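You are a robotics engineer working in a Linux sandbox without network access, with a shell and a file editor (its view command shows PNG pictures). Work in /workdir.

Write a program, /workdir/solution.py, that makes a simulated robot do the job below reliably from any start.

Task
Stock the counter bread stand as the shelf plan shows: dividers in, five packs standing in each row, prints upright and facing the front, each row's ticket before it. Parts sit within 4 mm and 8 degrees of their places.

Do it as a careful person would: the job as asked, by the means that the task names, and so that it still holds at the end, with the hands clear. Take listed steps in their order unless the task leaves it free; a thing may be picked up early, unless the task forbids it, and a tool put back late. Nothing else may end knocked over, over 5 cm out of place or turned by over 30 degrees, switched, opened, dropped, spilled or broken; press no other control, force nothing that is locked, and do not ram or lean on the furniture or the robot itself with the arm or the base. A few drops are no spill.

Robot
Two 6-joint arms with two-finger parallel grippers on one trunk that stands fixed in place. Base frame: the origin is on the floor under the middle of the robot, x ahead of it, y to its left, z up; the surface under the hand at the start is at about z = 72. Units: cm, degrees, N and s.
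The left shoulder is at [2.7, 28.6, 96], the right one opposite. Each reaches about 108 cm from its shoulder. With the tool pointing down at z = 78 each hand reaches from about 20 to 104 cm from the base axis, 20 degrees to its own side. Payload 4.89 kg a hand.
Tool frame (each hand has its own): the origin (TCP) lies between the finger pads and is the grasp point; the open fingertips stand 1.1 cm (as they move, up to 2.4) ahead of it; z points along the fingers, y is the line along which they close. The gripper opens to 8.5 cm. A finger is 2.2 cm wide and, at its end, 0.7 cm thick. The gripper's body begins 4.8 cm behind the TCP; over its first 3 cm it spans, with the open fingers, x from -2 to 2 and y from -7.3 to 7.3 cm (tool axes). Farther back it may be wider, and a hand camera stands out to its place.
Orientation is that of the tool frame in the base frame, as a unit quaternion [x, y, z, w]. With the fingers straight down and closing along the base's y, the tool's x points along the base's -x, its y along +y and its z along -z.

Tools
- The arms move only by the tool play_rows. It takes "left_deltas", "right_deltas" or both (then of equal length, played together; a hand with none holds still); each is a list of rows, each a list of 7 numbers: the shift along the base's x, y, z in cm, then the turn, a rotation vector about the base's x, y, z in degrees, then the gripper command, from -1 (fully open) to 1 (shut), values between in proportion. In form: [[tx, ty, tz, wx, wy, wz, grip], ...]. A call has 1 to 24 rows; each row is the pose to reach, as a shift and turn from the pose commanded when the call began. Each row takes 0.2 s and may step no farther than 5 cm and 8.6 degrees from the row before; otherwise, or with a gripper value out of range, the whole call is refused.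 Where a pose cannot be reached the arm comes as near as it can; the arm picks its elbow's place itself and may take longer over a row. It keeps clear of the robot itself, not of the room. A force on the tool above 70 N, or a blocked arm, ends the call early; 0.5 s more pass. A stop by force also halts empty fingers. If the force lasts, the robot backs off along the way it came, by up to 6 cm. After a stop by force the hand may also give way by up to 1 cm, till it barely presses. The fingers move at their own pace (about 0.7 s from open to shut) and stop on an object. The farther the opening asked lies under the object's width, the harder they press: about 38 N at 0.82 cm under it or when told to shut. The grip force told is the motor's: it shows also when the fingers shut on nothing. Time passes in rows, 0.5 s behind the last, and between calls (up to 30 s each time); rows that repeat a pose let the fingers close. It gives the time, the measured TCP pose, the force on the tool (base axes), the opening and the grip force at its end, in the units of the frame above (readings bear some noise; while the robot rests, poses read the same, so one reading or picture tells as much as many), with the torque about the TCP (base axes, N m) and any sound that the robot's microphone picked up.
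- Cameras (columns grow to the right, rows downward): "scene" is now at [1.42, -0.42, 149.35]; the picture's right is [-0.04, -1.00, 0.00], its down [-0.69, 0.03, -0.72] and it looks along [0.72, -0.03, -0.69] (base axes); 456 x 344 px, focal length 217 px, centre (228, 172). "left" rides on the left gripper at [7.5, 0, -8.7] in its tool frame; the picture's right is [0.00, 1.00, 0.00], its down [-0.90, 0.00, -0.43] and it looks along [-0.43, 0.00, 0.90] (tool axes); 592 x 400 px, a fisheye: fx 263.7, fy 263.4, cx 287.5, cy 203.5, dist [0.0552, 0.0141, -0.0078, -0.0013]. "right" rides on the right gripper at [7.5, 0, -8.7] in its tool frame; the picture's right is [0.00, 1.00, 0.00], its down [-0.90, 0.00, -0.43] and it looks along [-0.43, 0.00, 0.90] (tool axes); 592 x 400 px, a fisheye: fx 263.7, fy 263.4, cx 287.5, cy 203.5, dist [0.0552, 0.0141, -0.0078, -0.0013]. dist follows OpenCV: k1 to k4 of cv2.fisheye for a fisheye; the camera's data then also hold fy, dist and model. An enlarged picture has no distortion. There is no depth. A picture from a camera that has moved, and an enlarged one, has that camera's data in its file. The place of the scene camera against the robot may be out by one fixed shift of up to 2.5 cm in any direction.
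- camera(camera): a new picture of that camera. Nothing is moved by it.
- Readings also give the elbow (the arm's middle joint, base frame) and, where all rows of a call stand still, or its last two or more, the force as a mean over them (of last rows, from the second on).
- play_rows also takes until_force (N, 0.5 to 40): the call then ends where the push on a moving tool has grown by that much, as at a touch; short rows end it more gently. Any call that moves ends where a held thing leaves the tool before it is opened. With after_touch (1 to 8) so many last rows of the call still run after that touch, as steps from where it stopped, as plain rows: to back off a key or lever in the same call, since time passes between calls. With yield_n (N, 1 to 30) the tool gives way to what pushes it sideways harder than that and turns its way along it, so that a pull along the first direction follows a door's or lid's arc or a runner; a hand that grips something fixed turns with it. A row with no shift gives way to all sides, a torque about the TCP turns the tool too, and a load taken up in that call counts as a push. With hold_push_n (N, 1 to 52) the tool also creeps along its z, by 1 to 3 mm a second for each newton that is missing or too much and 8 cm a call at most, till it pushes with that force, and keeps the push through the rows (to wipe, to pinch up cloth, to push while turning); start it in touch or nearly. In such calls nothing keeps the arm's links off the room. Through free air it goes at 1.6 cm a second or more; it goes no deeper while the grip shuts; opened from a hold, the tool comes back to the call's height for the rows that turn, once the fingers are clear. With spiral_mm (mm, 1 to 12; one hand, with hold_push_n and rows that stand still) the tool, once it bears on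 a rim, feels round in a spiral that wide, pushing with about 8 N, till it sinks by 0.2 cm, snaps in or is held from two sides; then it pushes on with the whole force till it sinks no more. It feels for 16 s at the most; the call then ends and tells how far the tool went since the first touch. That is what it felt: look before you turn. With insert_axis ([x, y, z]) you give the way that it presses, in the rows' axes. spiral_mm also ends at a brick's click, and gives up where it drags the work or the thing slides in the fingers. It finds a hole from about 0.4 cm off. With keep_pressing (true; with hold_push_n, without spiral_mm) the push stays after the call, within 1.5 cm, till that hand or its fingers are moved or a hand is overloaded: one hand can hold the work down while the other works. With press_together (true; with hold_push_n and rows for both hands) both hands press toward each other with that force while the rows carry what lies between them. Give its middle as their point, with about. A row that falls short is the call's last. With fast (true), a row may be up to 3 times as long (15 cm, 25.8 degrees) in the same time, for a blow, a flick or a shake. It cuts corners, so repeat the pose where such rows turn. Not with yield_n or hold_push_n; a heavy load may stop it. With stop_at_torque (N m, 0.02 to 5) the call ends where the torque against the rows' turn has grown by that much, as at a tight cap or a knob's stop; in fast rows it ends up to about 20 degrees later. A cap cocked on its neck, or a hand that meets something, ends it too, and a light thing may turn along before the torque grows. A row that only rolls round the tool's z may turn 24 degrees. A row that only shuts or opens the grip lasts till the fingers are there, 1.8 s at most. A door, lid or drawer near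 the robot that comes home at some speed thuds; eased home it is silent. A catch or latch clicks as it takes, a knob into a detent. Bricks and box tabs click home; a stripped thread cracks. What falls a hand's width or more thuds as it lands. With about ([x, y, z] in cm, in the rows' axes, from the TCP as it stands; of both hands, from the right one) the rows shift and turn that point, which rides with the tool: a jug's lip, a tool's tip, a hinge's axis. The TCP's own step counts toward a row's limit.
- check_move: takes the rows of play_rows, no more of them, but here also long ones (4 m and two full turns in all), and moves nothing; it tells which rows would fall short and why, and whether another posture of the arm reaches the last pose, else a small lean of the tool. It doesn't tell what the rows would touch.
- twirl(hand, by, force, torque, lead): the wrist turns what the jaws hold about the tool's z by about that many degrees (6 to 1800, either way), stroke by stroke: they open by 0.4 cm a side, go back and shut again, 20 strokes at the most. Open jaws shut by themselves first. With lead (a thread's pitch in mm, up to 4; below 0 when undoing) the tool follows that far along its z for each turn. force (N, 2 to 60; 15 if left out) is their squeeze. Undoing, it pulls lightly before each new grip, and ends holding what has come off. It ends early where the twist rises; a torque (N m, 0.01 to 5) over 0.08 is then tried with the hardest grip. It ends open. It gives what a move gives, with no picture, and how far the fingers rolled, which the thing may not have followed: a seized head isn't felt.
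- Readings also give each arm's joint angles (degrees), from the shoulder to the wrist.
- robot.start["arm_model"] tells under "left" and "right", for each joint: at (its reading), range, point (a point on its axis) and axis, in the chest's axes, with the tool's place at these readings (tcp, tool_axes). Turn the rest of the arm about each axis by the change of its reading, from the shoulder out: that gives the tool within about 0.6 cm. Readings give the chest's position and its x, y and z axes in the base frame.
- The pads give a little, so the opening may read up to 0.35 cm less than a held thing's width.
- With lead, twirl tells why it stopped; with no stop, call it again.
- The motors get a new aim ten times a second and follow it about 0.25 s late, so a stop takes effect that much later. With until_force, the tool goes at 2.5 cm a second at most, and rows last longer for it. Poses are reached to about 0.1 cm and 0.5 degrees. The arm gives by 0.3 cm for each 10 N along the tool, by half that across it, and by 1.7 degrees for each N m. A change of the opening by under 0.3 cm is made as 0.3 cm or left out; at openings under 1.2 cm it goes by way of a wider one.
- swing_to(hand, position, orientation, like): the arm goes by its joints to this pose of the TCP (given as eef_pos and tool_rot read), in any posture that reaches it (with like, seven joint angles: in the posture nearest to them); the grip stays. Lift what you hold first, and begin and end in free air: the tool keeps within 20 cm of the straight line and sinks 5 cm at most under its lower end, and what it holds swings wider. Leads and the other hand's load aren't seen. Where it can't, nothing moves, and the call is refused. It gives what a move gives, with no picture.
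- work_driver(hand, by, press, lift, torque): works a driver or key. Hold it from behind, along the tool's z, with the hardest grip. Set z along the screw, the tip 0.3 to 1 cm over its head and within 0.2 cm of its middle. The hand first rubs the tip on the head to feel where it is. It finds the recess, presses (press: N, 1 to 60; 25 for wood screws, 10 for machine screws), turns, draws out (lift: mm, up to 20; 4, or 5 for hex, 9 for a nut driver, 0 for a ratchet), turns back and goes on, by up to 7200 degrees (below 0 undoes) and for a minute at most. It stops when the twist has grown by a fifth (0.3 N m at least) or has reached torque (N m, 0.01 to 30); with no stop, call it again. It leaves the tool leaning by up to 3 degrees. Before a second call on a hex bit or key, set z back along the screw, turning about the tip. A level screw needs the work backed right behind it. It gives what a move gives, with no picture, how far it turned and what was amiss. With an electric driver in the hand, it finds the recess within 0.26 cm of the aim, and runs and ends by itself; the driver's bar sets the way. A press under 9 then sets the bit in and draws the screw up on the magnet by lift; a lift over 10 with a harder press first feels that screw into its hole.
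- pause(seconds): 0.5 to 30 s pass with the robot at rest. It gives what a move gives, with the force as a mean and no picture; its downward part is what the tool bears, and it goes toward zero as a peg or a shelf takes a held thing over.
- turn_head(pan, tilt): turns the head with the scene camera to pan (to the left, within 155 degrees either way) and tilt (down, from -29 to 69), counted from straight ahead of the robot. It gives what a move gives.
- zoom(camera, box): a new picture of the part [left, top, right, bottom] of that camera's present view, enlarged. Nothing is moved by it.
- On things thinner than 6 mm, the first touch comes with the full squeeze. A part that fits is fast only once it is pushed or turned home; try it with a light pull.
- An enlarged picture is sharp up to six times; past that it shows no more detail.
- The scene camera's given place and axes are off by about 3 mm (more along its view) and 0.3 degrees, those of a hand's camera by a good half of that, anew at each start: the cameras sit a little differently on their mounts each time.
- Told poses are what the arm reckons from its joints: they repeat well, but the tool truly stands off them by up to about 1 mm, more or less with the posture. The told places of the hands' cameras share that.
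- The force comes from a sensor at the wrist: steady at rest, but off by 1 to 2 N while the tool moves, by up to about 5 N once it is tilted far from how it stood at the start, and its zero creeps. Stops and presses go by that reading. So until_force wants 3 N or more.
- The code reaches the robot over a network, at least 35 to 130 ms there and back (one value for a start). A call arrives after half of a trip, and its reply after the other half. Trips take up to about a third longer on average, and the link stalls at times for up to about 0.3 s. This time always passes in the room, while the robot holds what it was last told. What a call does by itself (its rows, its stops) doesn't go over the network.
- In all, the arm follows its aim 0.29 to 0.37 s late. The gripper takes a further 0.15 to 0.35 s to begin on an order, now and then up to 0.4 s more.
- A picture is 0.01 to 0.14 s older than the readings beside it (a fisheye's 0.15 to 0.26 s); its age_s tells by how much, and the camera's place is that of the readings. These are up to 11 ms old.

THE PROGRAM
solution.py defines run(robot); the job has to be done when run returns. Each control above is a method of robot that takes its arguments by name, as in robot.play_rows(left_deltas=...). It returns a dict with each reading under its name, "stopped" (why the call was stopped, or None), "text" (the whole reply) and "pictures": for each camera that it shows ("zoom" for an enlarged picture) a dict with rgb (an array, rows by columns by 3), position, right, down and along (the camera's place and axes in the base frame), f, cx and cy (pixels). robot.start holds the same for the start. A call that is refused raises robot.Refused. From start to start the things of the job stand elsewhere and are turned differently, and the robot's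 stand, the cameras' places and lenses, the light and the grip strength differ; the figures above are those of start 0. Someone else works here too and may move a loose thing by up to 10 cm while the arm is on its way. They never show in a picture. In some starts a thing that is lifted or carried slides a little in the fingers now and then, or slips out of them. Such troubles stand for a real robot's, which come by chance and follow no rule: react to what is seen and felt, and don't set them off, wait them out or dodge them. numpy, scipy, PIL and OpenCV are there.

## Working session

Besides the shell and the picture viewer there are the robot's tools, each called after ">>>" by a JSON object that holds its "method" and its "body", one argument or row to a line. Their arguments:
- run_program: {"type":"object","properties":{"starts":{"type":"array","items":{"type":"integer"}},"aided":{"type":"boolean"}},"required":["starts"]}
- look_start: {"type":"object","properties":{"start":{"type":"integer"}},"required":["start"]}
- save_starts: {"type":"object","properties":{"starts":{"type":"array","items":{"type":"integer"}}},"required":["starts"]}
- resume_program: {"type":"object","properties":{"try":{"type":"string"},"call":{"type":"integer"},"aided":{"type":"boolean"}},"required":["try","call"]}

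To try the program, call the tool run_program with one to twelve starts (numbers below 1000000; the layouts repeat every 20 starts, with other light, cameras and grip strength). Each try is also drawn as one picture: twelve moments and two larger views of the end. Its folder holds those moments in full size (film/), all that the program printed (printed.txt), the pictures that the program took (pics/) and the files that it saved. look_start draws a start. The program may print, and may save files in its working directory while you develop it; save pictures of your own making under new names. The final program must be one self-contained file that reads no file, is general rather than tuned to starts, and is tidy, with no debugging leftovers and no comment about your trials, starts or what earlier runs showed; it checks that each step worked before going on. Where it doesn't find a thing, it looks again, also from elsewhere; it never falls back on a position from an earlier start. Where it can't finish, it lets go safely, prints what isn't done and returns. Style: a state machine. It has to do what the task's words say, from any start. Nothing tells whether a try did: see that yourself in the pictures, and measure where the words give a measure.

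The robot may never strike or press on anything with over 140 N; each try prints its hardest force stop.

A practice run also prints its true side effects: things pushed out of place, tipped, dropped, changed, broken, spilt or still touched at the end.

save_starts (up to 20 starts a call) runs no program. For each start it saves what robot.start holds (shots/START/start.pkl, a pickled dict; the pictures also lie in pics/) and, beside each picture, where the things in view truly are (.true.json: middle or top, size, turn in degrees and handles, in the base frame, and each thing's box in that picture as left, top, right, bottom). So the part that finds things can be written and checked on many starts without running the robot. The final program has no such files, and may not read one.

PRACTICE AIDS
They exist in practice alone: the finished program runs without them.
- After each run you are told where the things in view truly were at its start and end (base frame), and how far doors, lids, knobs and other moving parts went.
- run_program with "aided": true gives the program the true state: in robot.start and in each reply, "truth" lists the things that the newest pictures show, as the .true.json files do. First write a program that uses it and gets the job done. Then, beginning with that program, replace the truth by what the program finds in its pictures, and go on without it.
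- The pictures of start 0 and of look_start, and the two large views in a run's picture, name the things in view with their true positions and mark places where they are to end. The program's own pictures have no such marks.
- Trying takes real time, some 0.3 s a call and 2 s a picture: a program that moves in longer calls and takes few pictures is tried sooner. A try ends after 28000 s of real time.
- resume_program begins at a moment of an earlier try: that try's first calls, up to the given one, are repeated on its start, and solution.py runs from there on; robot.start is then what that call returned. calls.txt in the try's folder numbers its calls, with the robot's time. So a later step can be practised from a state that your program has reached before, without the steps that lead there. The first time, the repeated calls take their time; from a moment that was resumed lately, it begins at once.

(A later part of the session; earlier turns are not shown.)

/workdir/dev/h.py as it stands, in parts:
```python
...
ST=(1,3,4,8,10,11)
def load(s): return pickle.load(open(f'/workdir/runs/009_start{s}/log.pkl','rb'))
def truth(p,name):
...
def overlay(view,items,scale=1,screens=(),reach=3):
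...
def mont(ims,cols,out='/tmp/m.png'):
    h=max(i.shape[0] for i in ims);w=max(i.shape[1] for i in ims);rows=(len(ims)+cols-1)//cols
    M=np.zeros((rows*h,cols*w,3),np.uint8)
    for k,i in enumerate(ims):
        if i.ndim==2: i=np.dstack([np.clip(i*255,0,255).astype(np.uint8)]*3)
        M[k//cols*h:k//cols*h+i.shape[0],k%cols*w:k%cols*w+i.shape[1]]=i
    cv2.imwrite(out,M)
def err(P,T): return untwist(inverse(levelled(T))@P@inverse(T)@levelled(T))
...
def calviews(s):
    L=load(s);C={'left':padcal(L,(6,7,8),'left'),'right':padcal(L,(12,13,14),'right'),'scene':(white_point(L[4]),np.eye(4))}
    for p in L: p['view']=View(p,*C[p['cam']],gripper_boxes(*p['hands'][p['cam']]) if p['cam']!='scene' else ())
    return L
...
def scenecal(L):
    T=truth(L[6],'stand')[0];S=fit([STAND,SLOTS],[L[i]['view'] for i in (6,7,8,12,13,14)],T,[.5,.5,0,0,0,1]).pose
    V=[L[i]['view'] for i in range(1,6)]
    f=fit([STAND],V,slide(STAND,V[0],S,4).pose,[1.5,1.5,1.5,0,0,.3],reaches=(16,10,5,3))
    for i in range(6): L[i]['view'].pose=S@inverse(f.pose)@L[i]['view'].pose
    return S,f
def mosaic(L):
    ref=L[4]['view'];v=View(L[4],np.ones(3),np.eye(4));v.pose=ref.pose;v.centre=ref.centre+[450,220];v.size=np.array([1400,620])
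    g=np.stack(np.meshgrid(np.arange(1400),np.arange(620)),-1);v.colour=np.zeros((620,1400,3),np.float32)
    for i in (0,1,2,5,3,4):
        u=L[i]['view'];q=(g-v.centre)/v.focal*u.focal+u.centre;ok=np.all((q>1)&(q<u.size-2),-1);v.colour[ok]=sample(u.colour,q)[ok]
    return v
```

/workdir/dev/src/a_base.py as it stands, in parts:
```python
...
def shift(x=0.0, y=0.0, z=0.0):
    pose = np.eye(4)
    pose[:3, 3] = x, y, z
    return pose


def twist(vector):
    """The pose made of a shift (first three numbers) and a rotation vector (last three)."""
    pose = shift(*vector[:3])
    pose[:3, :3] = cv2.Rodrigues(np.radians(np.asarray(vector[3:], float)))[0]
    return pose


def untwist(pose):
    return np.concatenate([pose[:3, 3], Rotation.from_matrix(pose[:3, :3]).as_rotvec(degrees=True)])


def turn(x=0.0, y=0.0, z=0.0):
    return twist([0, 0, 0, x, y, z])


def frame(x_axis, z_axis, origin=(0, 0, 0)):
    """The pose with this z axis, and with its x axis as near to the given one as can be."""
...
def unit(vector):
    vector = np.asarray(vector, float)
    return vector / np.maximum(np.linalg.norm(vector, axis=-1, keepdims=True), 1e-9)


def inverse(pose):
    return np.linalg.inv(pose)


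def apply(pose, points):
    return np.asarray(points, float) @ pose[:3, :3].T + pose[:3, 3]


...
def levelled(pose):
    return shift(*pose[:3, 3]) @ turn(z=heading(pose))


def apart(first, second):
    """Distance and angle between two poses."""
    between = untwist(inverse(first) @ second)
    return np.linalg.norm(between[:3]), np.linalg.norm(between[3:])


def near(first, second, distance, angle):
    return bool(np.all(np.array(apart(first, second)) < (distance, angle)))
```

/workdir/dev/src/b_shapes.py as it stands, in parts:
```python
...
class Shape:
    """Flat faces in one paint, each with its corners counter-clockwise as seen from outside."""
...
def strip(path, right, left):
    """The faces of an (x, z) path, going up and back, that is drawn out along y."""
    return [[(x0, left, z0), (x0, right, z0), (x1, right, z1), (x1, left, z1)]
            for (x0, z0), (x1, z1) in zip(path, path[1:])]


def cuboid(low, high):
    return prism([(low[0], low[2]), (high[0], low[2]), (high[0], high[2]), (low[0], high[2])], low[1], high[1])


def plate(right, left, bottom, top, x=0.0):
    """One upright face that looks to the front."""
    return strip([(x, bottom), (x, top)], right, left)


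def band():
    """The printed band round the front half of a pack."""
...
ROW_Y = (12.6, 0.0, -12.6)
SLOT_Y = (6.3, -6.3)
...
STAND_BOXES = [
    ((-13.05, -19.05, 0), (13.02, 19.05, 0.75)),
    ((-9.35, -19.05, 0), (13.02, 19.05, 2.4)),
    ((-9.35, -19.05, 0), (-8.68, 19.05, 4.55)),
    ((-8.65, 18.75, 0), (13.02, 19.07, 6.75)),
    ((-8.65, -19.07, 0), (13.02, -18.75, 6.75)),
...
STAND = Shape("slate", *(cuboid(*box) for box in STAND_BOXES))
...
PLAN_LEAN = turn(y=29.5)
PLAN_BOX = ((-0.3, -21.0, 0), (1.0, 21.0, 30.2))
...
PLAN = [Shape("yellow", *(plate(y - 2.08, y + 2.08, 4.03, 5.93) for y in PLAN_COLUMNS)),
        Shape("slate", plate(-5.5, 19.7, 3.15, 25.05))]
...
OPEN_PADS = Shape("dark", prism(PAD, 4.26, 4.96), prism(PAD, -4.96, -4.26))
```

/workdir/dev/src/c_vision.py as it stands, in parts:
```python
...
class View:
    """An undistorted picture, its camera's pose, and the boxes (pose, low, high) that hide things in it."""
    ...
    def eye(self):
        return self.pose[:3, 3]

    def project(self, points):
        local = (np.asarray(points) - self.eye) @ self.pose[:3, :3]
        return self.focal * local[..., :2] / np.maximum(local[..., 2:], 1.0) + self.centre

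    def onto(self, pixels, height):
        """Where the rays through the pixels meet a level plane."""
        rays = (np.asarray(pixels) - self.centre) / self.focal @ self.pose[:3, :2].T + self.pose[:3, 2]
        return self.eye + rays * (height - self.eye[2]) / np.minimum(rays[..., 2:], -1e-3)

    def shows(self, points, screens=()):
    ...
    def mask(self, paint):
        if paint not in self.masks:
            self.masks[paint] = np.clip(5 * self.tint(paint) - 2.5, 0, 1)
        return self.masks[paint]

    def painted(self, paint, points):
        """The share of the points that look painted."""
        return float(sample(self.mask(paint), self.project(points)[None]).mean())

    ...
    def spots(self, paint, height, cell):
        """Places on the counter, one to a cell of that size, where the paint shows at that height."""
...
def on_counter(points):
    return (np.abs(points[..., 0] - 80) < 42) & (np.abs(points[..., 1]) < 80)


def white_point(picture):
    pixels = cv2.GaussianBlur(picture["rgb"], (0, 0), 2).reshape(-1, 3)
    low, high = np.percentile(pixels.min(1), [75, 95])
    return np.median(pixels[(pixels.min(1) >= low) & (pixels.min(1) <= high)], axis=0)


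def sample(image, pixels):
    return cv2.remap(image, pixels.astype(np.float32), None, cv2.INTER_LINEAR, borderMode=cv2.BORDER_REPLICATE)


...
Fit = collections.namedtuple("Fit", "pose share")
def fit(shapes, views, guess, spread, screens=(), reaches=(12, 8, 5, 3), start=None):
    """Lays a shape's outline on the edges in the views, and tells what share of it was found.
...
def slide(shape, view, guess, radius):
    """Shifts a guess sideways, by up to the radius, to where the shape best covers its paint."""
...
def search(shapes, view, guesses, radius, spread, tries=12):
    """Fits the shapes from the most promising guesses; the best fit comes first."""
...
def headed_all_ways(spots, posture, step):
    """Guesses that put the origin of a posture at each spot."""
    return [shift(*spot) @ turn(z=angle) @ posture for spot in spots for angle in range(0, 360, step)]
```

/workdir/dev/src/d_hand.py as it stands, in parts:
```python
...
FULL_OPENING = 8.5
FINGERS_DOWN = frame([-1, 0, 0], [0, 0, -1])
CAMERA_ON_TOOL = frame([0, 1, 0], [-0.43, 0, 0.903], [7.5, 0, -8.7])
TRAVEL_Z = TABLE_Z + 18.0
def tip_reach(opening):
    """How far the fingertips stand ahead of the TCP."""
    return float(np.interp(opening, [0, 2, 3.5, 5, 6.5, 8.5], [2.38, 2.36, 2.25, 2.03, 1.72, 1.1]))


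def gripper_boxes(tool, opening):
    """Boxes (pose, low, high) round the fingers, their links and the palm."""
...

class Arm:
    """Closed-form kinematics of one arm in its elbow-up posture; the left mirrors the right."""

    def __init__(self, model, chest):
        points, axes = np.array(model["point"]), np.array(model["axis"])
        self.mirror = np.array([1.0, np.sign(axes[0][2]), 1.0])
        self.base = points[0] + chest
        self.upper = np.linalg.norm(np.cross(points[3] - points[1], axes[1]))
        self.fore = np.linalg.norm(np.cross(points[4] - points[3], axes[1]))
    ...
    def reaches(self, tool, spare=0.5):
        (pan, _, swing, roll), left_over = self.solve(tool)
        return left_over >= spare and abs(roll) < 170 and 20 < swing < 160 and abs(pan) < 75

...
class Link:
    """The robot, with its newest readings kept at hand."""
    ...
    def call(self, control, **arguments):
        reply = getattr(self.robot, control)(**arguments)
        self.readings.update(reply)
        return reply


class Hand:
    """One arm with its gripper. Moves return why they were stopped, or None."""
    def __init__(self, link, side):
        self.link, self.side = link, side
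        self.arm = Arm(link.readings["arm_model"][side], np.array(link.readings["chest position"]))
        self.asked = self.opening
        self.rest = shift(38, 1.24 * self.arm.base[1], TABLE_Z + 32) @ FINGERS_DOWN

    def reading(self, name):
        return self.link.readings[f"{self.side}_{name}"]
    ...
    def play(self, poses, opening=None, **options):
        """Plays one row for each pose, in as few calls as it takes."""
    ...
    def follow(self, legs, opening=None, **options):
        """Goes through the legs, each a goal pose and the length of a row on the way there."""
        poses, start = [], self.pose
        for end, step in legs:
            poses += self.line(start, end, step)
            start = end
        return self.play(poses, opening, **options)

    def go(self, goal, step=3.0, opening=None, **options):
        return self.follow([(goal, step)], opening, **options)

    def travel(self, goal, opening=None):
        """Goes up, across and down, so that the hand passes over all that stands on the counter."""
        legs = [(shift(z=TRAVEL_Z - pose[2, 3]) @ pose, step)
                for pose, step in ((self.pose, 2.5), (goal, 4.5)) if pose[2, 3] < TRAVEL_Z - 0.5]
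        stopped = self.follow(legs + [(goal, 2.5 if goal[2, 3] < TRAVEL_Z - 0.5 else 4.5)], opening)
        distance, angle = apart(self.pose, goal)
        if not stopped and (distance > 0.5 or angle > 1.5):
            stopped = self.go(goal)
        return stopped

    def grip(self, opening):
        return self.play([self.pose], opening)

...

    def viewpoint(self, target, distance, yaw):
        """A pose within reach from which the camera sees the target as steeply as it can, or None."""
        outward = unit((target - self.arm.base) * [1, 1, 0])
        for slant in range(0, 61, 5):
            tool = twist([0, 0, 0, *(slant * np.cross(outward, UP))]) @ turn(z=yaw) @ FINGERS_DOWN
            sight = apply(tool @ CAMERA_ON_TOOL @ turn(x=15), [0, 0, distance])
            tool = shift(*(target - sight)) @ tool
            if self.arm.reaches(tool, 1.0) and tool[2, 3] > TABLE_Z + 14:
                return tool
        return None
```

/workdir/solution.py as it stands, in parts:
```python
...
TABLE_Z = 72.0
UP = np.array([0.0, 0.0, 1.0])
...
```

View /tmp/m.png

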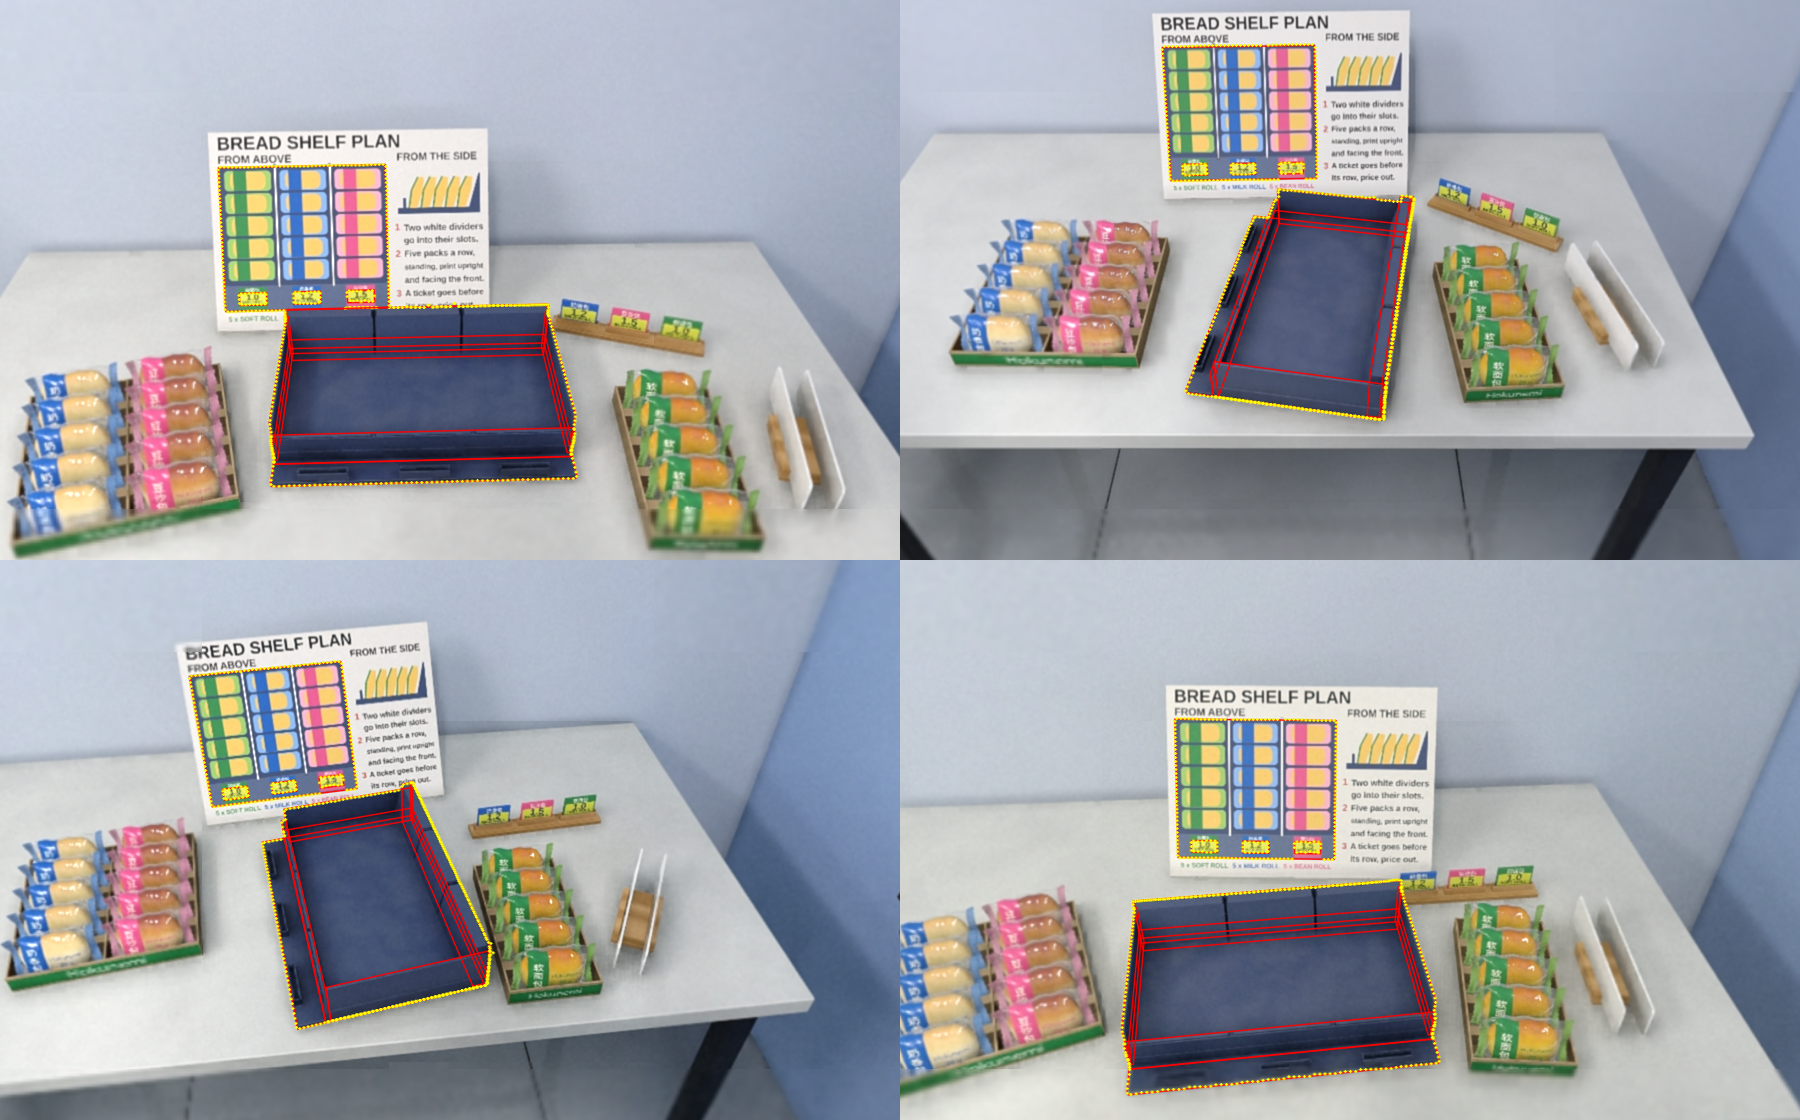

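```bash
cd /workdir/dev && cat > src/e_parts.py <<'E'
# ---------------------------------------------------------------- the kinds of part

# pose: the tool in the part's axes; width: of the part between the pads; ajar, ask: openings before and in the hold.
Grip = collections.namedtuple("Grip", "pose width ajar ask cost")


def grip_pose(tip, width, yaw, tilt):
    """The tool coming from above with its fingertips at a point of the part, tilted in the plane of its pads."""
    return shift(*tip) @ turn(z=yaw) @ FINGERS_DOWN @ turn(y=tilt) @ shift(z=-tip_reach(width))


def distinct(fits, least, distance):
    """The poses of the fits that are good enough, without those that repeat a better one."""
    poses = []
    for pose, share in sorted(fits, key=lambda found: -found.share):
        if share >= least and all(apart(pose, other)[0] > distance for other in poses):
            poses.append(pose)
    return poses


class Part:
    half = np.zeros(3)

    def box(self, pose, margin=0.0):
        return pose, -self.half - margin, self.half + margin


class Divider(Part):
    name = "divider"
    half = np.array([10.85, 0.15, 2.5])
    shapes = [Shape("white edge", strip([(-10.8, 2.5), (10.8, 2.5)], -0.16, 0.16))]
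    grips = [Grip(grip_pose((0, 0, -0.15), 0.3, yaw, tilt), 0.3, 2.0, 0.0, abs(tilt) / 15)
             for yaw in (0, 180) for tilt in (0, -15, -30, -45)]

    def sightings(self, view):
        """Top edges that stand over a wooden rack."""
        gleam = (view.mask("white edge") > 0.5).astype(np.uint8)
        lines = cv2.HoughLinesP(gleam, 1, np.pi / 360, 50, minLineLength=60, maxLineGap=6)
        fits = []
        for line in [] if lines is None else lines.reshape(-1, 2, 2):
            ends = view.onto(line, TABLE_Z + 5.8)
            guess = frame(ends[1] - ends[0], UP, ends.mean(0) - 2.5 * UP)
            if not (on_counter(ends).all() and view.shows(ends).any()):
                continue
            along = np.arange(-14, 14, 0.25)
            beside = apply(guess, [[(x, y, -1.3) for x in along] for y in (-1.0, -0.6, 0.6, 1.0)])
            wooden = along[sample(view.mask("wood"), view.project(beside)).max(0) > 0.5]
            if len(wooden) > 24 and np.ptp(wooden) < 13:
                guess = guess @ shift(x=wooden.mean())
                if not any(near(guess, found.pose, 0.6, 360) for found in fits):
                    fits.append(fit(self.shapes, [view], guess, [0.5, 1, 0, 0, 0, 4], reaches=(8, 5, 3)))
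        return distinct(fits, 0.4, 2.5)


class Pack(Part):
    half = np.array([1.75, 5.85, 3.3])
    grips = [Grip(grip_pose((0, 0, 0.4 + abs(tilt) / 90), 3.5, yaw, tilt), 3.48, 5.5, 3.25, cost + abs(tilt) / 15)
             for yaw, cost in ((-90, 0), (90, 1.5)) for tilt in (0, -10, 10, -20, 20, -30, 30)]

    def __init__(self, colour):
        self.name, self.colour = f"{colour} pack", colour
        self.shapes = [Shape(colour, band())]

    def sightings(self, view):
        guesses = headed_all_ways(view.spots(self.colour, TABLE_Z + 5.7, 4), shift(0.8, -2.3, -2) @ turn(y=15), 20)
        fits = search(self.shapes, view, guesses, 2.5, [2, 2, 0.1, 1, 3, 15], tries=30)
        self.fits = fits
        return distinct(fits, 0.5, 3.0)


class Ticket(Part):
    half = np.array([0.2, 2.8, 2.2])
    label = Shape("yellow", plate(-2.58, 2.58, -1.1, 1.0, -0.2))
    grips = ([Grip(grip_pose((0, 0, 0.3), 0.4, yaw, tilt), 0.4, 2.0, 0.0, abs(tilt) / 15)
              for yaw in (-90, 90) for tilt in (0, -15, 15, -30, 30, 45)]
             + [Grip(grip_pose((0, 0, 1.0), 0, 0, tilt) @ shift(z=1.8), 5.6, 6.6, 5.3, 4 + abs(tilt) / 15)
                for tilt in (-15, -25, -35, -45)])

    def __init__(self, colour):
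        self.name, self.colour = f"{colour} ticket", colour
        self.shapes = [Shape((colour, "yellow"), cuboid((-0.2, -2.8, -1.1), self.half)), self.label]

    def sightings(self, view):
        guesses = headed_all_ways(view.spots("yellow", TABLE_Z + 3, 4), np.eye(4), 15)
        guesses = [guess for guess in guesses if apply(inverse(guess), view.eye)[0] < -2]
        across = np.linspace(-2.3, 2.3, 12)
        fits = search(self.shapes, view, guesses, 2.5, [2, 2, 0.05, 0, 1, 10], tries=20)
        self.fits = fits = [found for found in fits
                if view.painted(self.colour, apply(found.pose, [(-0.1, y, 2.1) for y in across])) > 0.2
                and view.painted("yellow", apply(found.pose, [(-0.2, y, 0.3) for y in across])) > 0.3]
        return distinct(fits, 0.45, 4.0)[:1]


E
cat > t9.py <<'E'
exec(open('/workdir/dev/h.py').read())
K=[(Divider(),'divider'),(Pack('green'),'soft roll pack'),(Pack('blue'),'milk roll pack'),(Pack('pink'),'bean roll pack'),(Ticket('green'),'soft roll ticket'),(Ticket('blue'),'milk roll ticket'),(Ticket('pink'),'bean')]
def tr(p,k,n):
    if k.name=='pink pack': return [t@shift(y=-12.5) for t in truth(p,'milk roll pack')]
    if k.name=='pink ticket': return [truth(p,'milk roll ticket')[0]@shift(y=-7.6)]
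    return [t@turn(z=90) if n=='divider' else t for t in truth(p,n)]
ims=[]
for s in ST:
    L=calviews(s);S,_=scenecal(L);v=mosaic(L)
    G=[shift(*p)@turn(z=a)@shift(z=-4.3)@PLAN_LEAN@shift(y=-7.1) for p in v.spots('yellow',76.4,8) for a in (-30,-15,0,15,30)]
    P=search(PLAN,v,G,6,[3,3,0,0,0,10])[0].pose;it=[]
    for (k,n),i in zip(K,(16,15,9,10,17,17,17)):
        for u in (v,L[i]['view']):
            u.screens=u.screens[:7 if u is not v else 0]+[(P,*PLAN_BOX)];t=time.time();F=k.sightings(u);T=tr(L[6],k,n);o=[]
            for f in F:
                e=min((err(f,x) for x in T),key=lambda e:np.linalg.norm(e[:3]));sh=max([x.share for x in getattr(k,'fits',[]) if x.pose is f]+[0])
                o.append('%.1f,%.1f,%d/%d'%(e[0],e[1],e[5],100*sh))
                if u is v: it.append((k.shapes[0],f))
            print(*((s,k.name) if u is v else ('|',)),*o,'%.0fs'%(time.time()-t),end=' ' if u is v else '\n')
    ims.append(overlay(v,it)[160:,220:1180])
mont(ims,2)
E
python t9.py
```

```text
1 divider 0.1,1.0,89/0 0.0,0.9,90/0 0s | -0.0,-0.0,89/0 -0.0,-0.1,-90/0 0s
1 green pack -3.7,56.4,-168/54 1.3,4.1,147/50 1s | 0.1,0.0,0/84 -0.1,-0.0,0/83 -0.0,0.0,0/81 -0.0,-0.1,1/80 1s
1 blue pack 1.4,4.2,145/66 0.7,4.3,165/62 0.9,4.6,164/61 0.8,4.6,164/57 8.1,-29.4,168/56 0.9,4.6,165/55 1s | -0.1,-0.1,0/85 -0.1,-0.0,0/81 0.1,-0.1,1/78 1s
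1 pink pack -1.4,-66.0,104/62 6.7,-26.7,145/55 0.2,4.6,178/53 0.3,4.5,178/53 0.8,4.5,166/50 1s | -0.1,-0.1,0/89 -0.0,-0.0,0/81 -0.1,0.0,0/80 1s
1 green ticket -0.3,0.1,0/89 1s | -0.1,0.2,0/86 1s
1 blue ticket -0.1,0.0,0/86 1s | 0.1,0.0,0/86 0s
1 pink ticket -0.1,0.0,0/80 1s | 0.1,0.1,0/85 1s
3 divider 0s | -0.0,-0.1,-89/0 -0.1,-0.2,-90/0 0s
3 green pack 1.1,4.2,160/59 -6.8,-0.5,-175/55 0.9,4.2,162/51 1s | -0.0,-0.1,0/82 0.0,-0.0,0/82 0.2,-0.0,0/82 0.1,-0.2,3/74 1s
3 blue pack 0.9,4.6,160/61 13.2,-65.0,120/54 0.3,5.0,177/54 14.9,-27.4,141/54 14.7,-62.0,119/53 0.9,4.6,160/51 1s | -0.1,0.0,0/86 -0.1,0.0,1/81 -0.0,0.1,0/79 1s
3 pink pack 0.4,4.9,175/59 -0.9,4.7,-164/57 -0.8,4.7,-163/54 15.5,-24.5,141/52 -0.9,4.7,-163/50 1s | 0.0,0.1,0/86 -0.1,0.1,-1/83 -0.2,0.0,0/82 1s
3 green ticket 0.1,-0.4,1/89 1s | -0.1,0.2,0/82 1s
3 blue ticket 0.2,-0.3,-1/85 1s | 0.1,-0.1,0/78 0s
3 pink ticket 0.3,-0.3,0/79 1s | 0.1,0.1,0/75 1s
4 divider -0.1,0.9,-89/0 -0.0,1.0,-89/0 1s | 0.0,-0.1,-89/0 0.1,-0.1,-89/0 0s
4 green pack -6.5,-0.4,-170/61 17.1,46.3,-158/54 -6.6,8.3,-173/52 1s | -0.1,0.0,0/84 0.1,0.1,0/83 0.0,0.1,0/80 -0.0,0.1,1/80 1s
4 blue pack 0.5,4.6,171/63 0.5,4.6,171/58 1.2,4.3,149/56 4.7,-31.8,151/56 -1.7,4.4,-150/52 0.7,4.7,168/52 1s | -0.2,0.0,0/81 -0.1,-0.0,1/79 -0.1,0.1,0/78 1s
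4 pink pack 2.8,-28.3,-165/64 0.7,0.1,-4/59 0.5,4.7,171/50 1.0,-61.0,151/50 1s | -0.1,0.0,0/87 -0.1,0.0,0/85 0.0,0.1,0/79 1s
4 green ticket -0.3,0.0,-3/91 1s | -0.1,0.1,0/87 1s
4 blue ticket -0.2,0.1,2/86 1s | 0.1,0.0,0/85 1s
4 pink ticket -0.1,0.0,0/79 1s | 0.0,0.1,0/80 0s
8 divider -0.0,0.6,90/0 0.1,1.0,90/0 1s | -0.0,-0.1,-89/0 -0.1,-0.2,-89/0 0s
8 green pack -6.7,8.1,-169/58 1.3,4.3,151/52 8.7,47.7,-170/52 1s | -0.2,0.1,0/84 -0.1,0.0,0/83 -0.0,0.0,0/79 -0.0,0.0,2/77 1s
8 blue pack 1.5,4.2,146/65 1.6,4.1,143/64 0.9,4.2,163/61 1.1,4.4,160/55 0.2,4.6,179/54 1s | -0.1,-0.0,1/82 -0.1,-0.1,0/78 -0.0,0.0,2/76 1s
8 pink pack 2.1,3.5,105/55 0.5,-38.3,161/50 1s | -0.0,-0.1,0/87 -0.0,-0.0,-1/79 -0.0,-0.1,0/78 1s
8 green ticket -0.2,-0.0,0/92 1s | 0s
8 blue ticket 0.0,-0.1,0/84 1s | 0s
8 pink ticket 0.0,-0.1,0/82 1s | 0s
10 divider 0s | -0.0,-0.1,-90/0 0.0,-0.1,-90/0 0s
10 green pack -6.2,0.8,-175/58 1.4,1.2,56/50 1s | -0.2,0.1,0/86 -0.1,0.1,0/85 0.1,0.0,0/83 -0.1,0.0,0/78 1s
10 blue pack 0.4,4.7,174/57 0.2,4.7,177/56 0.8,4.5,163/56 0.8,4.5,164/55 1.0,4.5,162/52 1s | -0.1,0.0,0/87 0.0,0.0,0/80 0.0,0.0,1/79 1s
10 pink pack 0.0,-0.0,4/71 -0.3,-0.0,2/71 -0.3,-0.0,3/67 2.0,3.0,94/51 -0.6,-36.0,166/50 1s | -0.1,-0.0,0/90 0.0,-0.0,-1/86 -0.0,-0.1,0/79 0.9,4.7,171/51 1s
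10 green ticket -0.0,0.1,0/88 1s | 0s
10 blue ticket 0.1,0.1,1/84 1s | 0s
10 pink ticket 0.1,0.1,0/74 1s | 0s
11 divider -0.1,0.7,89/0 0s | 0.0,-0.1,89/0 0.1,-0.1,-90/0 0s
11 green pack 14.2,55.3,-179/60 1.4,4.0,143/57 1.4,4.1,144/51 1.7,2.5,96/50 1s | 0.2,0.0,0/84 0.0,0.0,0/84 -0.1,0.0,0/82 -0.1,0.0,1/79 1s
11 blue pack 0.9,4.7,165/70 0.4,5.0,177/68 0.8,4.6,166/63 0.3,4.9,179/61 4.4,-34.5,-175/59 0.2,4.8,-178/57 1s | -0.2,0.1,0/81 -0.1,0.1,0/80 -0.1,0.1,0/78 0.6,4.8,173/52 1s
11 pink pack -0.7,-0.0,-11/66 0.3,4.8,178/58 0.3,4.8,178/58 0.4,4.7,179/58 0.4,4.8,-179/54 1s | 0.1,0.1,0/88 -0.0,0.1,-1/82 -0.1,0.0,0/79 0.7,4.8,172/54 1s
11 green ticket -0.0,0.0,3/90 1s | -0.0,0.2,0/73 0s
11 blue ticket 1s | 0.1,-0.1,0/83 0s
11 pink ticket 0.1,-0.1,6/73 1s | 0s
```

```bash
cd /workdir/dev
python - <<'E'
s=open('src/d_hand.py').read()
s=s.replace('''class Arm:''','''def gripper_corners(opening):
    """Outer points of the knuckles, the camera, the box opposite it and the wrist, in the tool's axes."""
    spans = [((-1.5, 1.5), opening / 2 + 3.2, (tip_reach(opening) - 4.35,)), ((-2.0, 2.0), 6.75, (-7.3,)),
             ((6.4, 9.9), 1.9, (-8.3, -11.6)), ((-5.4,), 1.7, (-8.4, -12.2)), ((-4.0, 4.0), 4.0, (-14, -20, -28))]
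    return np.array([(x, y, z) for xs, half, zs in spans for x in xs for y in (-half, half) for z in zs])


def any_inside(points, boxes):
    for pose, low, high in boxes:
        local = apply(inverse(pose), points)
        if np.all((local > low) & (local < high), axis=-1).any():
            return True
    return False


class Arm:''',1)
s=s.replace('''        self.rest = shift(38, 1.24 * self.arm.base[1], TABLE_Z + 32) @ FINGERS_DOWN
''','''        self.rest = shift(38, 1.24 * self.arm.base[1], TABLE_Z + 32) @ FINGERS_DOWN
        self.tall_things = []
''')
s=s.replace("return self.play(poses, opening, **options)\n\n    def go","return self.play(poses + poses[-1:] * 2, opening, **options)\n\n    def go")
a=s.index('    def travel(');b=s.index('    def grip(')
s=s[:a]+'''    def passes(self, tool):
        """Whether the hand, with a part in it, keeps off the tall things."""
        load = [(x, y, 6.5) for x in (-6, 6) for y in (-3, 3)]
        return not any_inside(apply(tool, [*gripper_corners(FULL_OPENING), *load]), self.tall_things)

    def travel(self, goal, opening=None):
        """Goes up, across and down, over the low things and round the tall ones."""
        ends = [shift(z=max(TRAVEL_Z - pose[2, 3], 0)) @ pose for pose in (self.pose, goal)]
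        way = ends
        for back in (8, 16):
            if not all(self.passes(pose) for a, b in zip(way, way[1:]) for pose in self.line(a, b, 2.0)[1:-2]):
                way = [ends[0], *(shift(x=-back) @ end for end in ends if end[0, 3] > 80), ends[1]]
        stopped = self.follow([(way[0], 2.5), *((pose, 4.5) for pose in way[1:]), (goal, 2.5)], opening)
        if not stopped and not near(self.pose, goal, 0.5, 1.5):
            stopped = self.go(goal)
        return stopped

'''+s[b:]
a=s.index('    def viewpoint(')
s=s[:a]+'''    def viewpoint(self, target, distance, yaw=0.0):
        """A pose within reach from which the camera sees the target as steeply as it can, or None."""
        outward = unit((target - self.arm.base) * [1, 1, 0])
        for slant in range(0, 61, 5):
            tool = twist([0, 0, 0, *(slant * np.cross(outward, UP))]) @ turn(z=yaw) @ FINGERS_DOWN
            sight = apply(tool @ CAMERA_ON_TOOL @ turn(x=12), [0, 0, distance])
            tool = shift(*(target - sight)) @ tool
            if self.arm.reaches(tool, 1.0) and tool[2, 3] > TABLE_Z + 14 and self.passes(tool):
                return tool
        return None


'''
open('src/d_hand.py','w').write(s)
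s=open('src/c_vision.py').read()
a=s.index('def white_point');b=s.index('def sample(')
s=s[:a]+s[b:]
open('src/c_vision.py','w').write(s)
E
cat > src/f_cameras.py <<'E'
# ---------------------------------------------------------------- cameras

def white_point(pictures):
    """The colour of the counter top in the pictures."""
    top = np.array([(x, y, TABLE_Z) for x in range(52, 100) for y in range(-60, 60)], float)
    views = [View(picture, 1.0, np.eye(4)) for picture in pictures]
    pixels = np.concatenate([sample(view.colour, view.project(top)[None])[0, view.shows(top)] for view in views])
    low, high = np.percentile(pixels.min(1), [75, 92])
    return np.median(pixels[(pixels.min(1) >= low) & (pixels.min(1) <= high)], axis=0)


class HandCamera:
    """The camera on a hand. Its true seat is found from where it sees the open finger pads."""

    def __init__(self, hand):
        self.hand = hand
        self.white, self.correction = None, np.eye(4)

    def shoot(self, box):
        return self.hand.link.call("zoom", camera=self.hand.side, box=box)["pictures"]["zoom"]

    def calibrate(self):
        """Moves the open hand to its rest; the brightest of the pictures on the way leaves only the fingers dark."""
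        hand, pictures, seats = self.hand, [], []
        inward = -np.sign(hand.rest[1, 3])
        for forward, yaw in ((22, 25), (10, -20), (0, 0), (5, 45), (0, -45)):
            hand.travel(shift(x=forward) @ hand.rest @ turn(z=-inward * yaw), FULL_OPENING)
            pictures.append(self.shoot(CLOSE))
            seats.append(untwist(inverse(hand.pose) @ View(pictures[-1], 1.0, np.eye(4)).pose))
            if len(pictures) < 3:
                continue
            self.white = white_point(pictures)
            blend = dict(pictures[0], rgb=np.max([picture["rgb"] for picture in pictures], axis=0))
            view = View(blend, self.white, np.eye(4), FINGER_BACKS)
            view.pose = twist(np.mean(seats, axis=0))
            pads = fit([OPEN_PADS], [view], np.eye(4), [0.2] * 6, reaches=(18, 10, 5, 3))
            if pads.share > 0.6:
                self.correction = inverse(view.pose) @ inverse(pads.pose) @ view.pose
                return

    def look(self, box=None):
        screens = gripper_boxes(self.hand.pose, self.hand.opening) + self.hand.tall_things
        return View(self.shoot(box or WIDE), self.white, self.correction, screens)


class SceneCamera:
    """The head camera. Its views are put together from enlarged tiles."""

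    ZOOM = 4

    def __init__(self, link):
        self.link = link
        self.correction = np.eye(4)

    def look(self, points, screens=()):
        whole = self.link.call("camera", camera="scene")["pictures"]["scene"]
        plain = View(whole, 1.0, self.correction)
        tile = plain.size // self.ZOOM
        pixels = np.clip(plain.project(points), 0, plain.size)
        counts = np.maximum(np.ceil(np.ptp(pixels, axis=0) / tile), 1).astype(int)
        corner = np.clip((pixels.min(0) + pixels.max(0) - counts * tile) // 2, 0, plain.size - counts * tile)
        tiles = [[self.tile(corner + tile * (column, row), tile) for column in range(counts[0])]
                 for row in range(counts[1])]
        joined = dict(tiles[0][0], rgb=np.vstack([np.hstack([each["rgb"] for each in row]) for row in tiles]))
        return View(joined, white_point([whole]), self.correction, screens)

    def tile(self, corner, size):
        box = [int(edge) for edge in (*corner, *(corner + size))]
        return self.link.call("zoom", camera="scene", box=box)["pictures"]["zoom"]

    def calibrate(self, view, stand):
        """Shifts the camera, and this view of it, so that it sees the stand where a hand has measured it."""
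        seen = fit([STAND], [view], slide(STAND, view, stand, 5).pose, [1.5, 1.5, 1.5, 0, 0, 0.3])
        if seen.share > 0.7:
            change = inverse(view.pose) @ stand @ inverse(seen.pose) @ view.pose
            self.correction, view.pose = self.correction @ change, view.pose @ change


E
python - <<'E'
s=open('/workdir/dev/src/f_cameras.py').read()
s=s.replace('''def white_point''','''CLOSE, WIDE, WIDEST = [118, 33, 458, 373], [88, 0, 488, 400], [48, 0, 528, 400]


def white_point''',1)
open('/workdir/dev/src/f_cameras.py','w').write(s)
s=open('/workdir/dev/src/b_shapes.py').read()
s=s.rstrip('\n')+'''
FINGER_BACKS = [(np.eye(4), low, high) for low, high in (
    ((-3, 4.85, -5), (3, 9, 0.85)), ((-3, -9, -5), (3, -4.85, 0.85)), ((-1.3, -9, -2.7), (0, 9, -2.3)))]


'''
open('/workdir/dev/src/b_shapes.py','w').write(s)
s=open('/workdir/dev/h.py').read()
s=s.replace("def load(s)","""def wp(picture):
    pixels = cv2.GaussianBlur(picture["rgb"], (0, 0), 2).reshape(-1, 3)
    low, high = np.percentile(pixels.min(1), [75, 95])
    return np.median(pixels[(pixels.min(1) >= low) & (pixels.min(1) <= high)], axis=0)
def load(s)""").replace('white_point(','wp(')
open('/workdir/dev/h.py','w').write(s)
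E
sed -i 's/white_point(/wp(/g' t*.py
cat > t10.py <<'E'
exec(open('/workdir/dev/h.py').read())
import json
class R: pass
def feas(H,part,pose,obst):
    o={}
    for h in H:
        for i,g in enumerate(part.grips):
            t=pose@g.pose
            if h.arm.reaches(t,0.3) and h.arm.reaches(shift(z=TRAVEL_Z-t[2,3])@t,0.3) and not any_inside(apply(t,gripper_corners(g.width+0.9)),obst): o[h.side[0],i]=g.cost
    return o
def route(H,part,src,goal,stops,obst):
    A,B=feas(H,part,src,obst),feas(H,part,goal,obst)
    leg=lambda A,B:min([(A[k],k) for k in A if k in B],default=(99,None))
    best=[(leg(A,B)[0],[leg(A,B)[1]])]
    for n,p in stops:
        M=feas(H,part,p,obst);best.append((leg(A,M)[0]+leg(M,B)[0]+3,[leg(A,M)[1],n,leg(M,B)[1]]))
    c,r=min(best,key=lambda b:b[0])
    return ('X%d%d'%(bool(A),bool(B))) if c>90 else '>'.join(x if isinstance(x,str) else x[0]+str(x[1]) for x in r)
for s in range(20):
    r=R();r.start=pickle.load(open(f'/workdir/shots/{s}/start.pkl','rb'));link=Link(r);H=[Hand(link,x) for x in('left','right')]
    T={}
    for c in ('scene','left','right'):
        for t in json.load(open(f'/workdir/shots/{s}/pics/000_{c}.true.json'))['things']: T[t['name'],tuple(t['centre'])]=t
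    p={'truth':list(T.values())};S=truth(p,'stand')[0]
    pic=dict(r.start['pictures']['scene']);w=white_point([pic]);pic['rgb']=cv2.resize(pic['rgb'],None,fx=3,fy=3,interpolation=cv2.INTER_CUBIC)
    for k in('f','cx','cy'):pic[k]*=3
    v=View(pic,w,np.eye(4));G=[shift(x,y,72.1)@PLAN_LEAN for x in(90,100,110) for y in (-20,-10,0,10)]
    P=search(PLAN[::-1],v,G,8,[3,3,0,0,0,6]);P=P[0] if P else Fit(S@shift(19)@PLAN_LEAN,0)
    obst=[(P.pose,np.array(PLAN_BOX[0])-1.5,np.array(PLAN_BOX[1])+[20,1.5,1.5]),(np.eye(4),(0,-99,0),(200,99,75.5))]+[(S,*b) for b in STAND_BOXES]
    o=['D',*[route(H,Divider(),d,S@shift(1.8,y,4.9),[],obst) for d,y in zip(truth(p,'divider'),SLOT_Y)]]
    obst+=[Pack('green').box(S@shift(8.7-3.7*k,y,5.7)@turn(y=15)) for k in range(5) for y in ROW_Y]
    m=truth(p,'milk roll pack')[0];g=truth(p,'soft roll pack')[0]
    for n,src,y in (('G',g,12.6),('B',m,0),('P',m@shift(y=-12.5),-12.6)):
        o+=[n]+[route(H,Pack('green'),levelled(src)@shift(5.17*k-.6),S@shift(7.9-3.7*k,y,5.7)@turn(y=-4),[('F%d'%i,S@shift(-6.6,yy,5.7)@turn(y=-6)) for i,yy in enumerate(ROW_Y) if yy in(y,0)],obst) for k in (0,2,4)]
    tk=truth(p,'soft roll ticket')[0];o+=['T']
    for k,y in ((0,12.6),(2,0),(1,-12.6)):
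        o+=[route(H,Ticket('green'),tk@shift(y=7.6*k),S@shift(-12.25,y,3),[('H%d'%i,S@shift(-12.25,yy,3)) for i,yy in enumerate(ROW_Y)]+[('R%d'%j,tk@shift(y=7.6*j)) for j in range(3)],obst)]
    print(s,P.pose[:2,3].round(),round(P.share,1),*o)
E
python t10.py
```

```text
0 [103.  14.] 0.3 D r0 r0 G r2 r0 r0 B l1 l0 l0 P r4 l1 l0 T r2 r5>H2>l0 r4
1 [90.  7.] 0.2 D r1 r0 G X10 r2 r0 B X10 l0 l0 P r6 l3 l0 T r2 r4 r4
2 [91. -0.] 0 D r0 r0 G l0 r0 r0 B l0 l0 l0 P l0 l0 l0 T r0 r0 r0
3 [76. -7.] 0.1 D X10 X10 G X10 X00 X00 B X10 X10 X10 P l0 l2 l7 T X10 X00 X01
4 [103.   3.] 0.8 D r0 r0 G r8 r10 r4 B l0 l0 l0 P l0 l0 l0 T r0>H1>l0 r0 r0
5 [88.  3.] 0.1 D r0 r0 G r0 r0 r0 B r0 l0 l0 P r0 r0 l0 T r0 r2 r0
6 [99.  8.] 0.2 D r0 r0 G r0 r0 r0 B l0 l0 l2 P r2 l1 l0 T r0 r0 r0
7 [98.  7.] 0.3 D r0 r0 G r0 r0 r0 B l0 l0 l0 P r0 l0 l0 T r0 r0 r0
8 [90.  2.] 0 D r0 r0 G l0 r0 r0 B l0 l0 l0 P l0 l0 l0 T r0 r2 r0
9 [ 91. -12.] 0 D r0 r0 G r0 r0 r0 B l0 l0 l0 P r0 l0 l0 T r0 r2 r0
10 [96. -3.] 0.3 D r0 r0 G r0 r0 r0 B r0 l0 l0 P r0 l1 l0 T r0 r0 r0
11 [99. 16.] 0.3 D r0 r0 G r0 r0 r0 B l0 l0 l0 P r0 l0 l0 T r0 r0 r0
12 [96.  1.] 0 D r0 r0 G l0 r0 r0 B l0 l0 l0 P l3 l0 l0 T r0 r0 r0
13 [92.  3.] 0 D r0 r0 G l0 r0 r0 B l0 l0 l0 P l1 l0 l0 T r0 r0 r0
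14 [103.  16.] 0.3 D r0 r0 G l0 r0 r0 B l0 l0 l0 P l0 l0 l0 T r0 r4 r2
15 [74. -1.] 0.1 D r2 r2 G X10 X10 r6 B X10 X10 l0 P X10 X10 l0 T r0 r6 r0
16 [86. 15.] 0.1 D r0 r0 G X10 r0 r0 B X10 l0 l0 P l3 l0 X01 T r0 r0 r0
17 [ 78. -10.] 0.1 D X10 X10 G l3 r0>F0>l0 X01 B X10 X10 l0 P X10 X10 l0 T X01 X01 X01
18 [90. 17.] 0.1 D r0 r0 G r0 r0 r0 B l1 l0 l0 P r2 l3 X01 T r0 r0 r0
19 [103.   1.] 0.3 D r0 r0 G r0 r0 r0 B l0 l0 l0 P r0 l1 l0 T r0 r4 r2
```

```bash
cd /workdir/dev && python - <<'E'
s=open('t10.py').read()
a=s.index("    pic=dict(");b=s.index("    obst=[(P.pose")
s=s[:a]+"    q={1:(102.3,6.9,1),3:(109.5,5.7,2),4:(103.3,4.3,5),8:(96.1,-2.7,-5),10:(92.2,-15.2,-6),11:(97.2,3.3,2)}.get(s,(S[0,3]+19,S[1,3]+5,0));P=Fit(shift(q[0],q[1],72.1)@turn(z=q[2])@PLAN_LEAN,0)\n"+s[b:]
s=s.replace("print(s,P.pose[:2,3].round(),round(P.share,1),*o)","print(s,*o,'|',(m@shift(20.7))[:2,3].round(),(m@shift(20.7,-12.5))[:2,3].round(),(g@shift(20.7))[:2,3].round())")
open('t10.py','w').write(s)
E
python t10.py
```

```text
0 D r0 r0 G r2 r0 r0 B l1 l0 l0 P r4 l1 l0 T r2 r5>H2>l0 r4 | [89. 41.] [90. 29.] [ 88. -34.]
1 D r1 r0 G l3 r2 r0 B l5 l0 l0 P r2 l3 l0 T r2 r4 r4 | [84. 43.] [88. 31.] [ 82. -36.]
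2 D r0 r0 G l0 r0 r0 B l0 l0 l0 P l0 l0 l3 T r0 r0 r0 | [93. 42.] [90. 30.] [ 79. -31.]
3 D r5 r0 G r2 r6 r2>F1>l10 B l0 l4 l7 P l0 l2 l7 T r2>H2>l7 r5>H2>l6 r4 | [93. 43.] [93. 30.] [ 87. -24.]
4 D r0 r0 G r8 r10 r4 B l0 l0 l0 P l0 l0 l0 T r0>H1>l0 r0 r0 | [91. 45.] [93. 32.] [ 81. -25.]
5 D r0 r0 G r0 r0 r0 B r0 l0 l0 P r0 r0 l0 T r0 r2 r0 | [76. 34.] [81. 22.] [ 77. -45.]
6 D r0 r0 G r0 r0 r0 B l0 l0 l2 P r2 l1 l1 T r0 r12 r0 | [96. 32.] [93. 20.] [ 83. -39.]
7 D r0 r0 G r0 r0 r0 B l0 l0 l0 P r0 l0 l0 T r0 r0 r0 | [84. 35.] [83. 22.] [ 80. -40.]
8 D r0 r0 G l0 r0 r0 B l0 l0 l0 P l0 l0 l0 T r0 r0 r0 | [82. 49.] [86. 37.] [ 79. -31.]
9 D r0 r0 G r0 r0 r0 B l0 l0 l0 P r0 l0 l0 T r0 r0 r0 | [84. 36.] [85. 23.] [ 72. -39.]
10 D r0 r0 G r0 r0 r0 B r0 l0 l0 P r0 l1 l0 T r0 r0 r0 | [79. 34.] [83. 22.] [ 73. -44.]
11 D r0 r0 G r0 r0 r0 B l0 l0 l0 P r0 l0 l0 T r0 r0 r0 | [79. 44.] [83. 32.] [ 78. -34.]
12 D r0 r0 G l0 r0 r0 B l0 l0 l0 P l3 l0 l0 T r0 r0 r0 | [84. 48.] [88. 37.] [ 78. -28.]
13 D r0 r0 G l0 r0 r0 B l0 l0 l0 P l1 l0 l0 T r0 r0 r0 | [81. 45.] [80. 33.] [ 74. -28.]
14 D r0 r0 G l0 r0 r0 B l0 l0 l0 P l0 l0 l5 T r0 r4 r2 | [94. 41.] [90. 29.] [ 81. -30.]
15 D r0 r0 G l1 r0 r0 B l0 l0 l0 P l1 l0 l0 T r0 r0 r0 | [93. 42.] [89. 30.] [ 82. -29.]
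16 D r0 r0 G l1 r0 r0 B l0 l0 l0 P l3 l0 l0 T r0 r0 r0 | [84. 47.] [87. 35.] [ 83. -29.]
17 D r1 r0 G l1 r2 r0 B l1 l0 l0 P r2 l0 l0 T r12 r12 r12 | [84. 42.] [84. 30.] [ 85. -28.]
18 D r0 r0 G r0 r0 r0 B l1 l0 l0 P r2 l3 l1 T r0 r0 r0 | [88. 40.] [92. 28.] [ 82. -39.]
19 D r0 r0 G r0 r0 r0 B l0 l0 l0 P r0 l1 l0 T r0 r4 r2 | [88. 34.] [88. 22.] [ 85. -37.]
```

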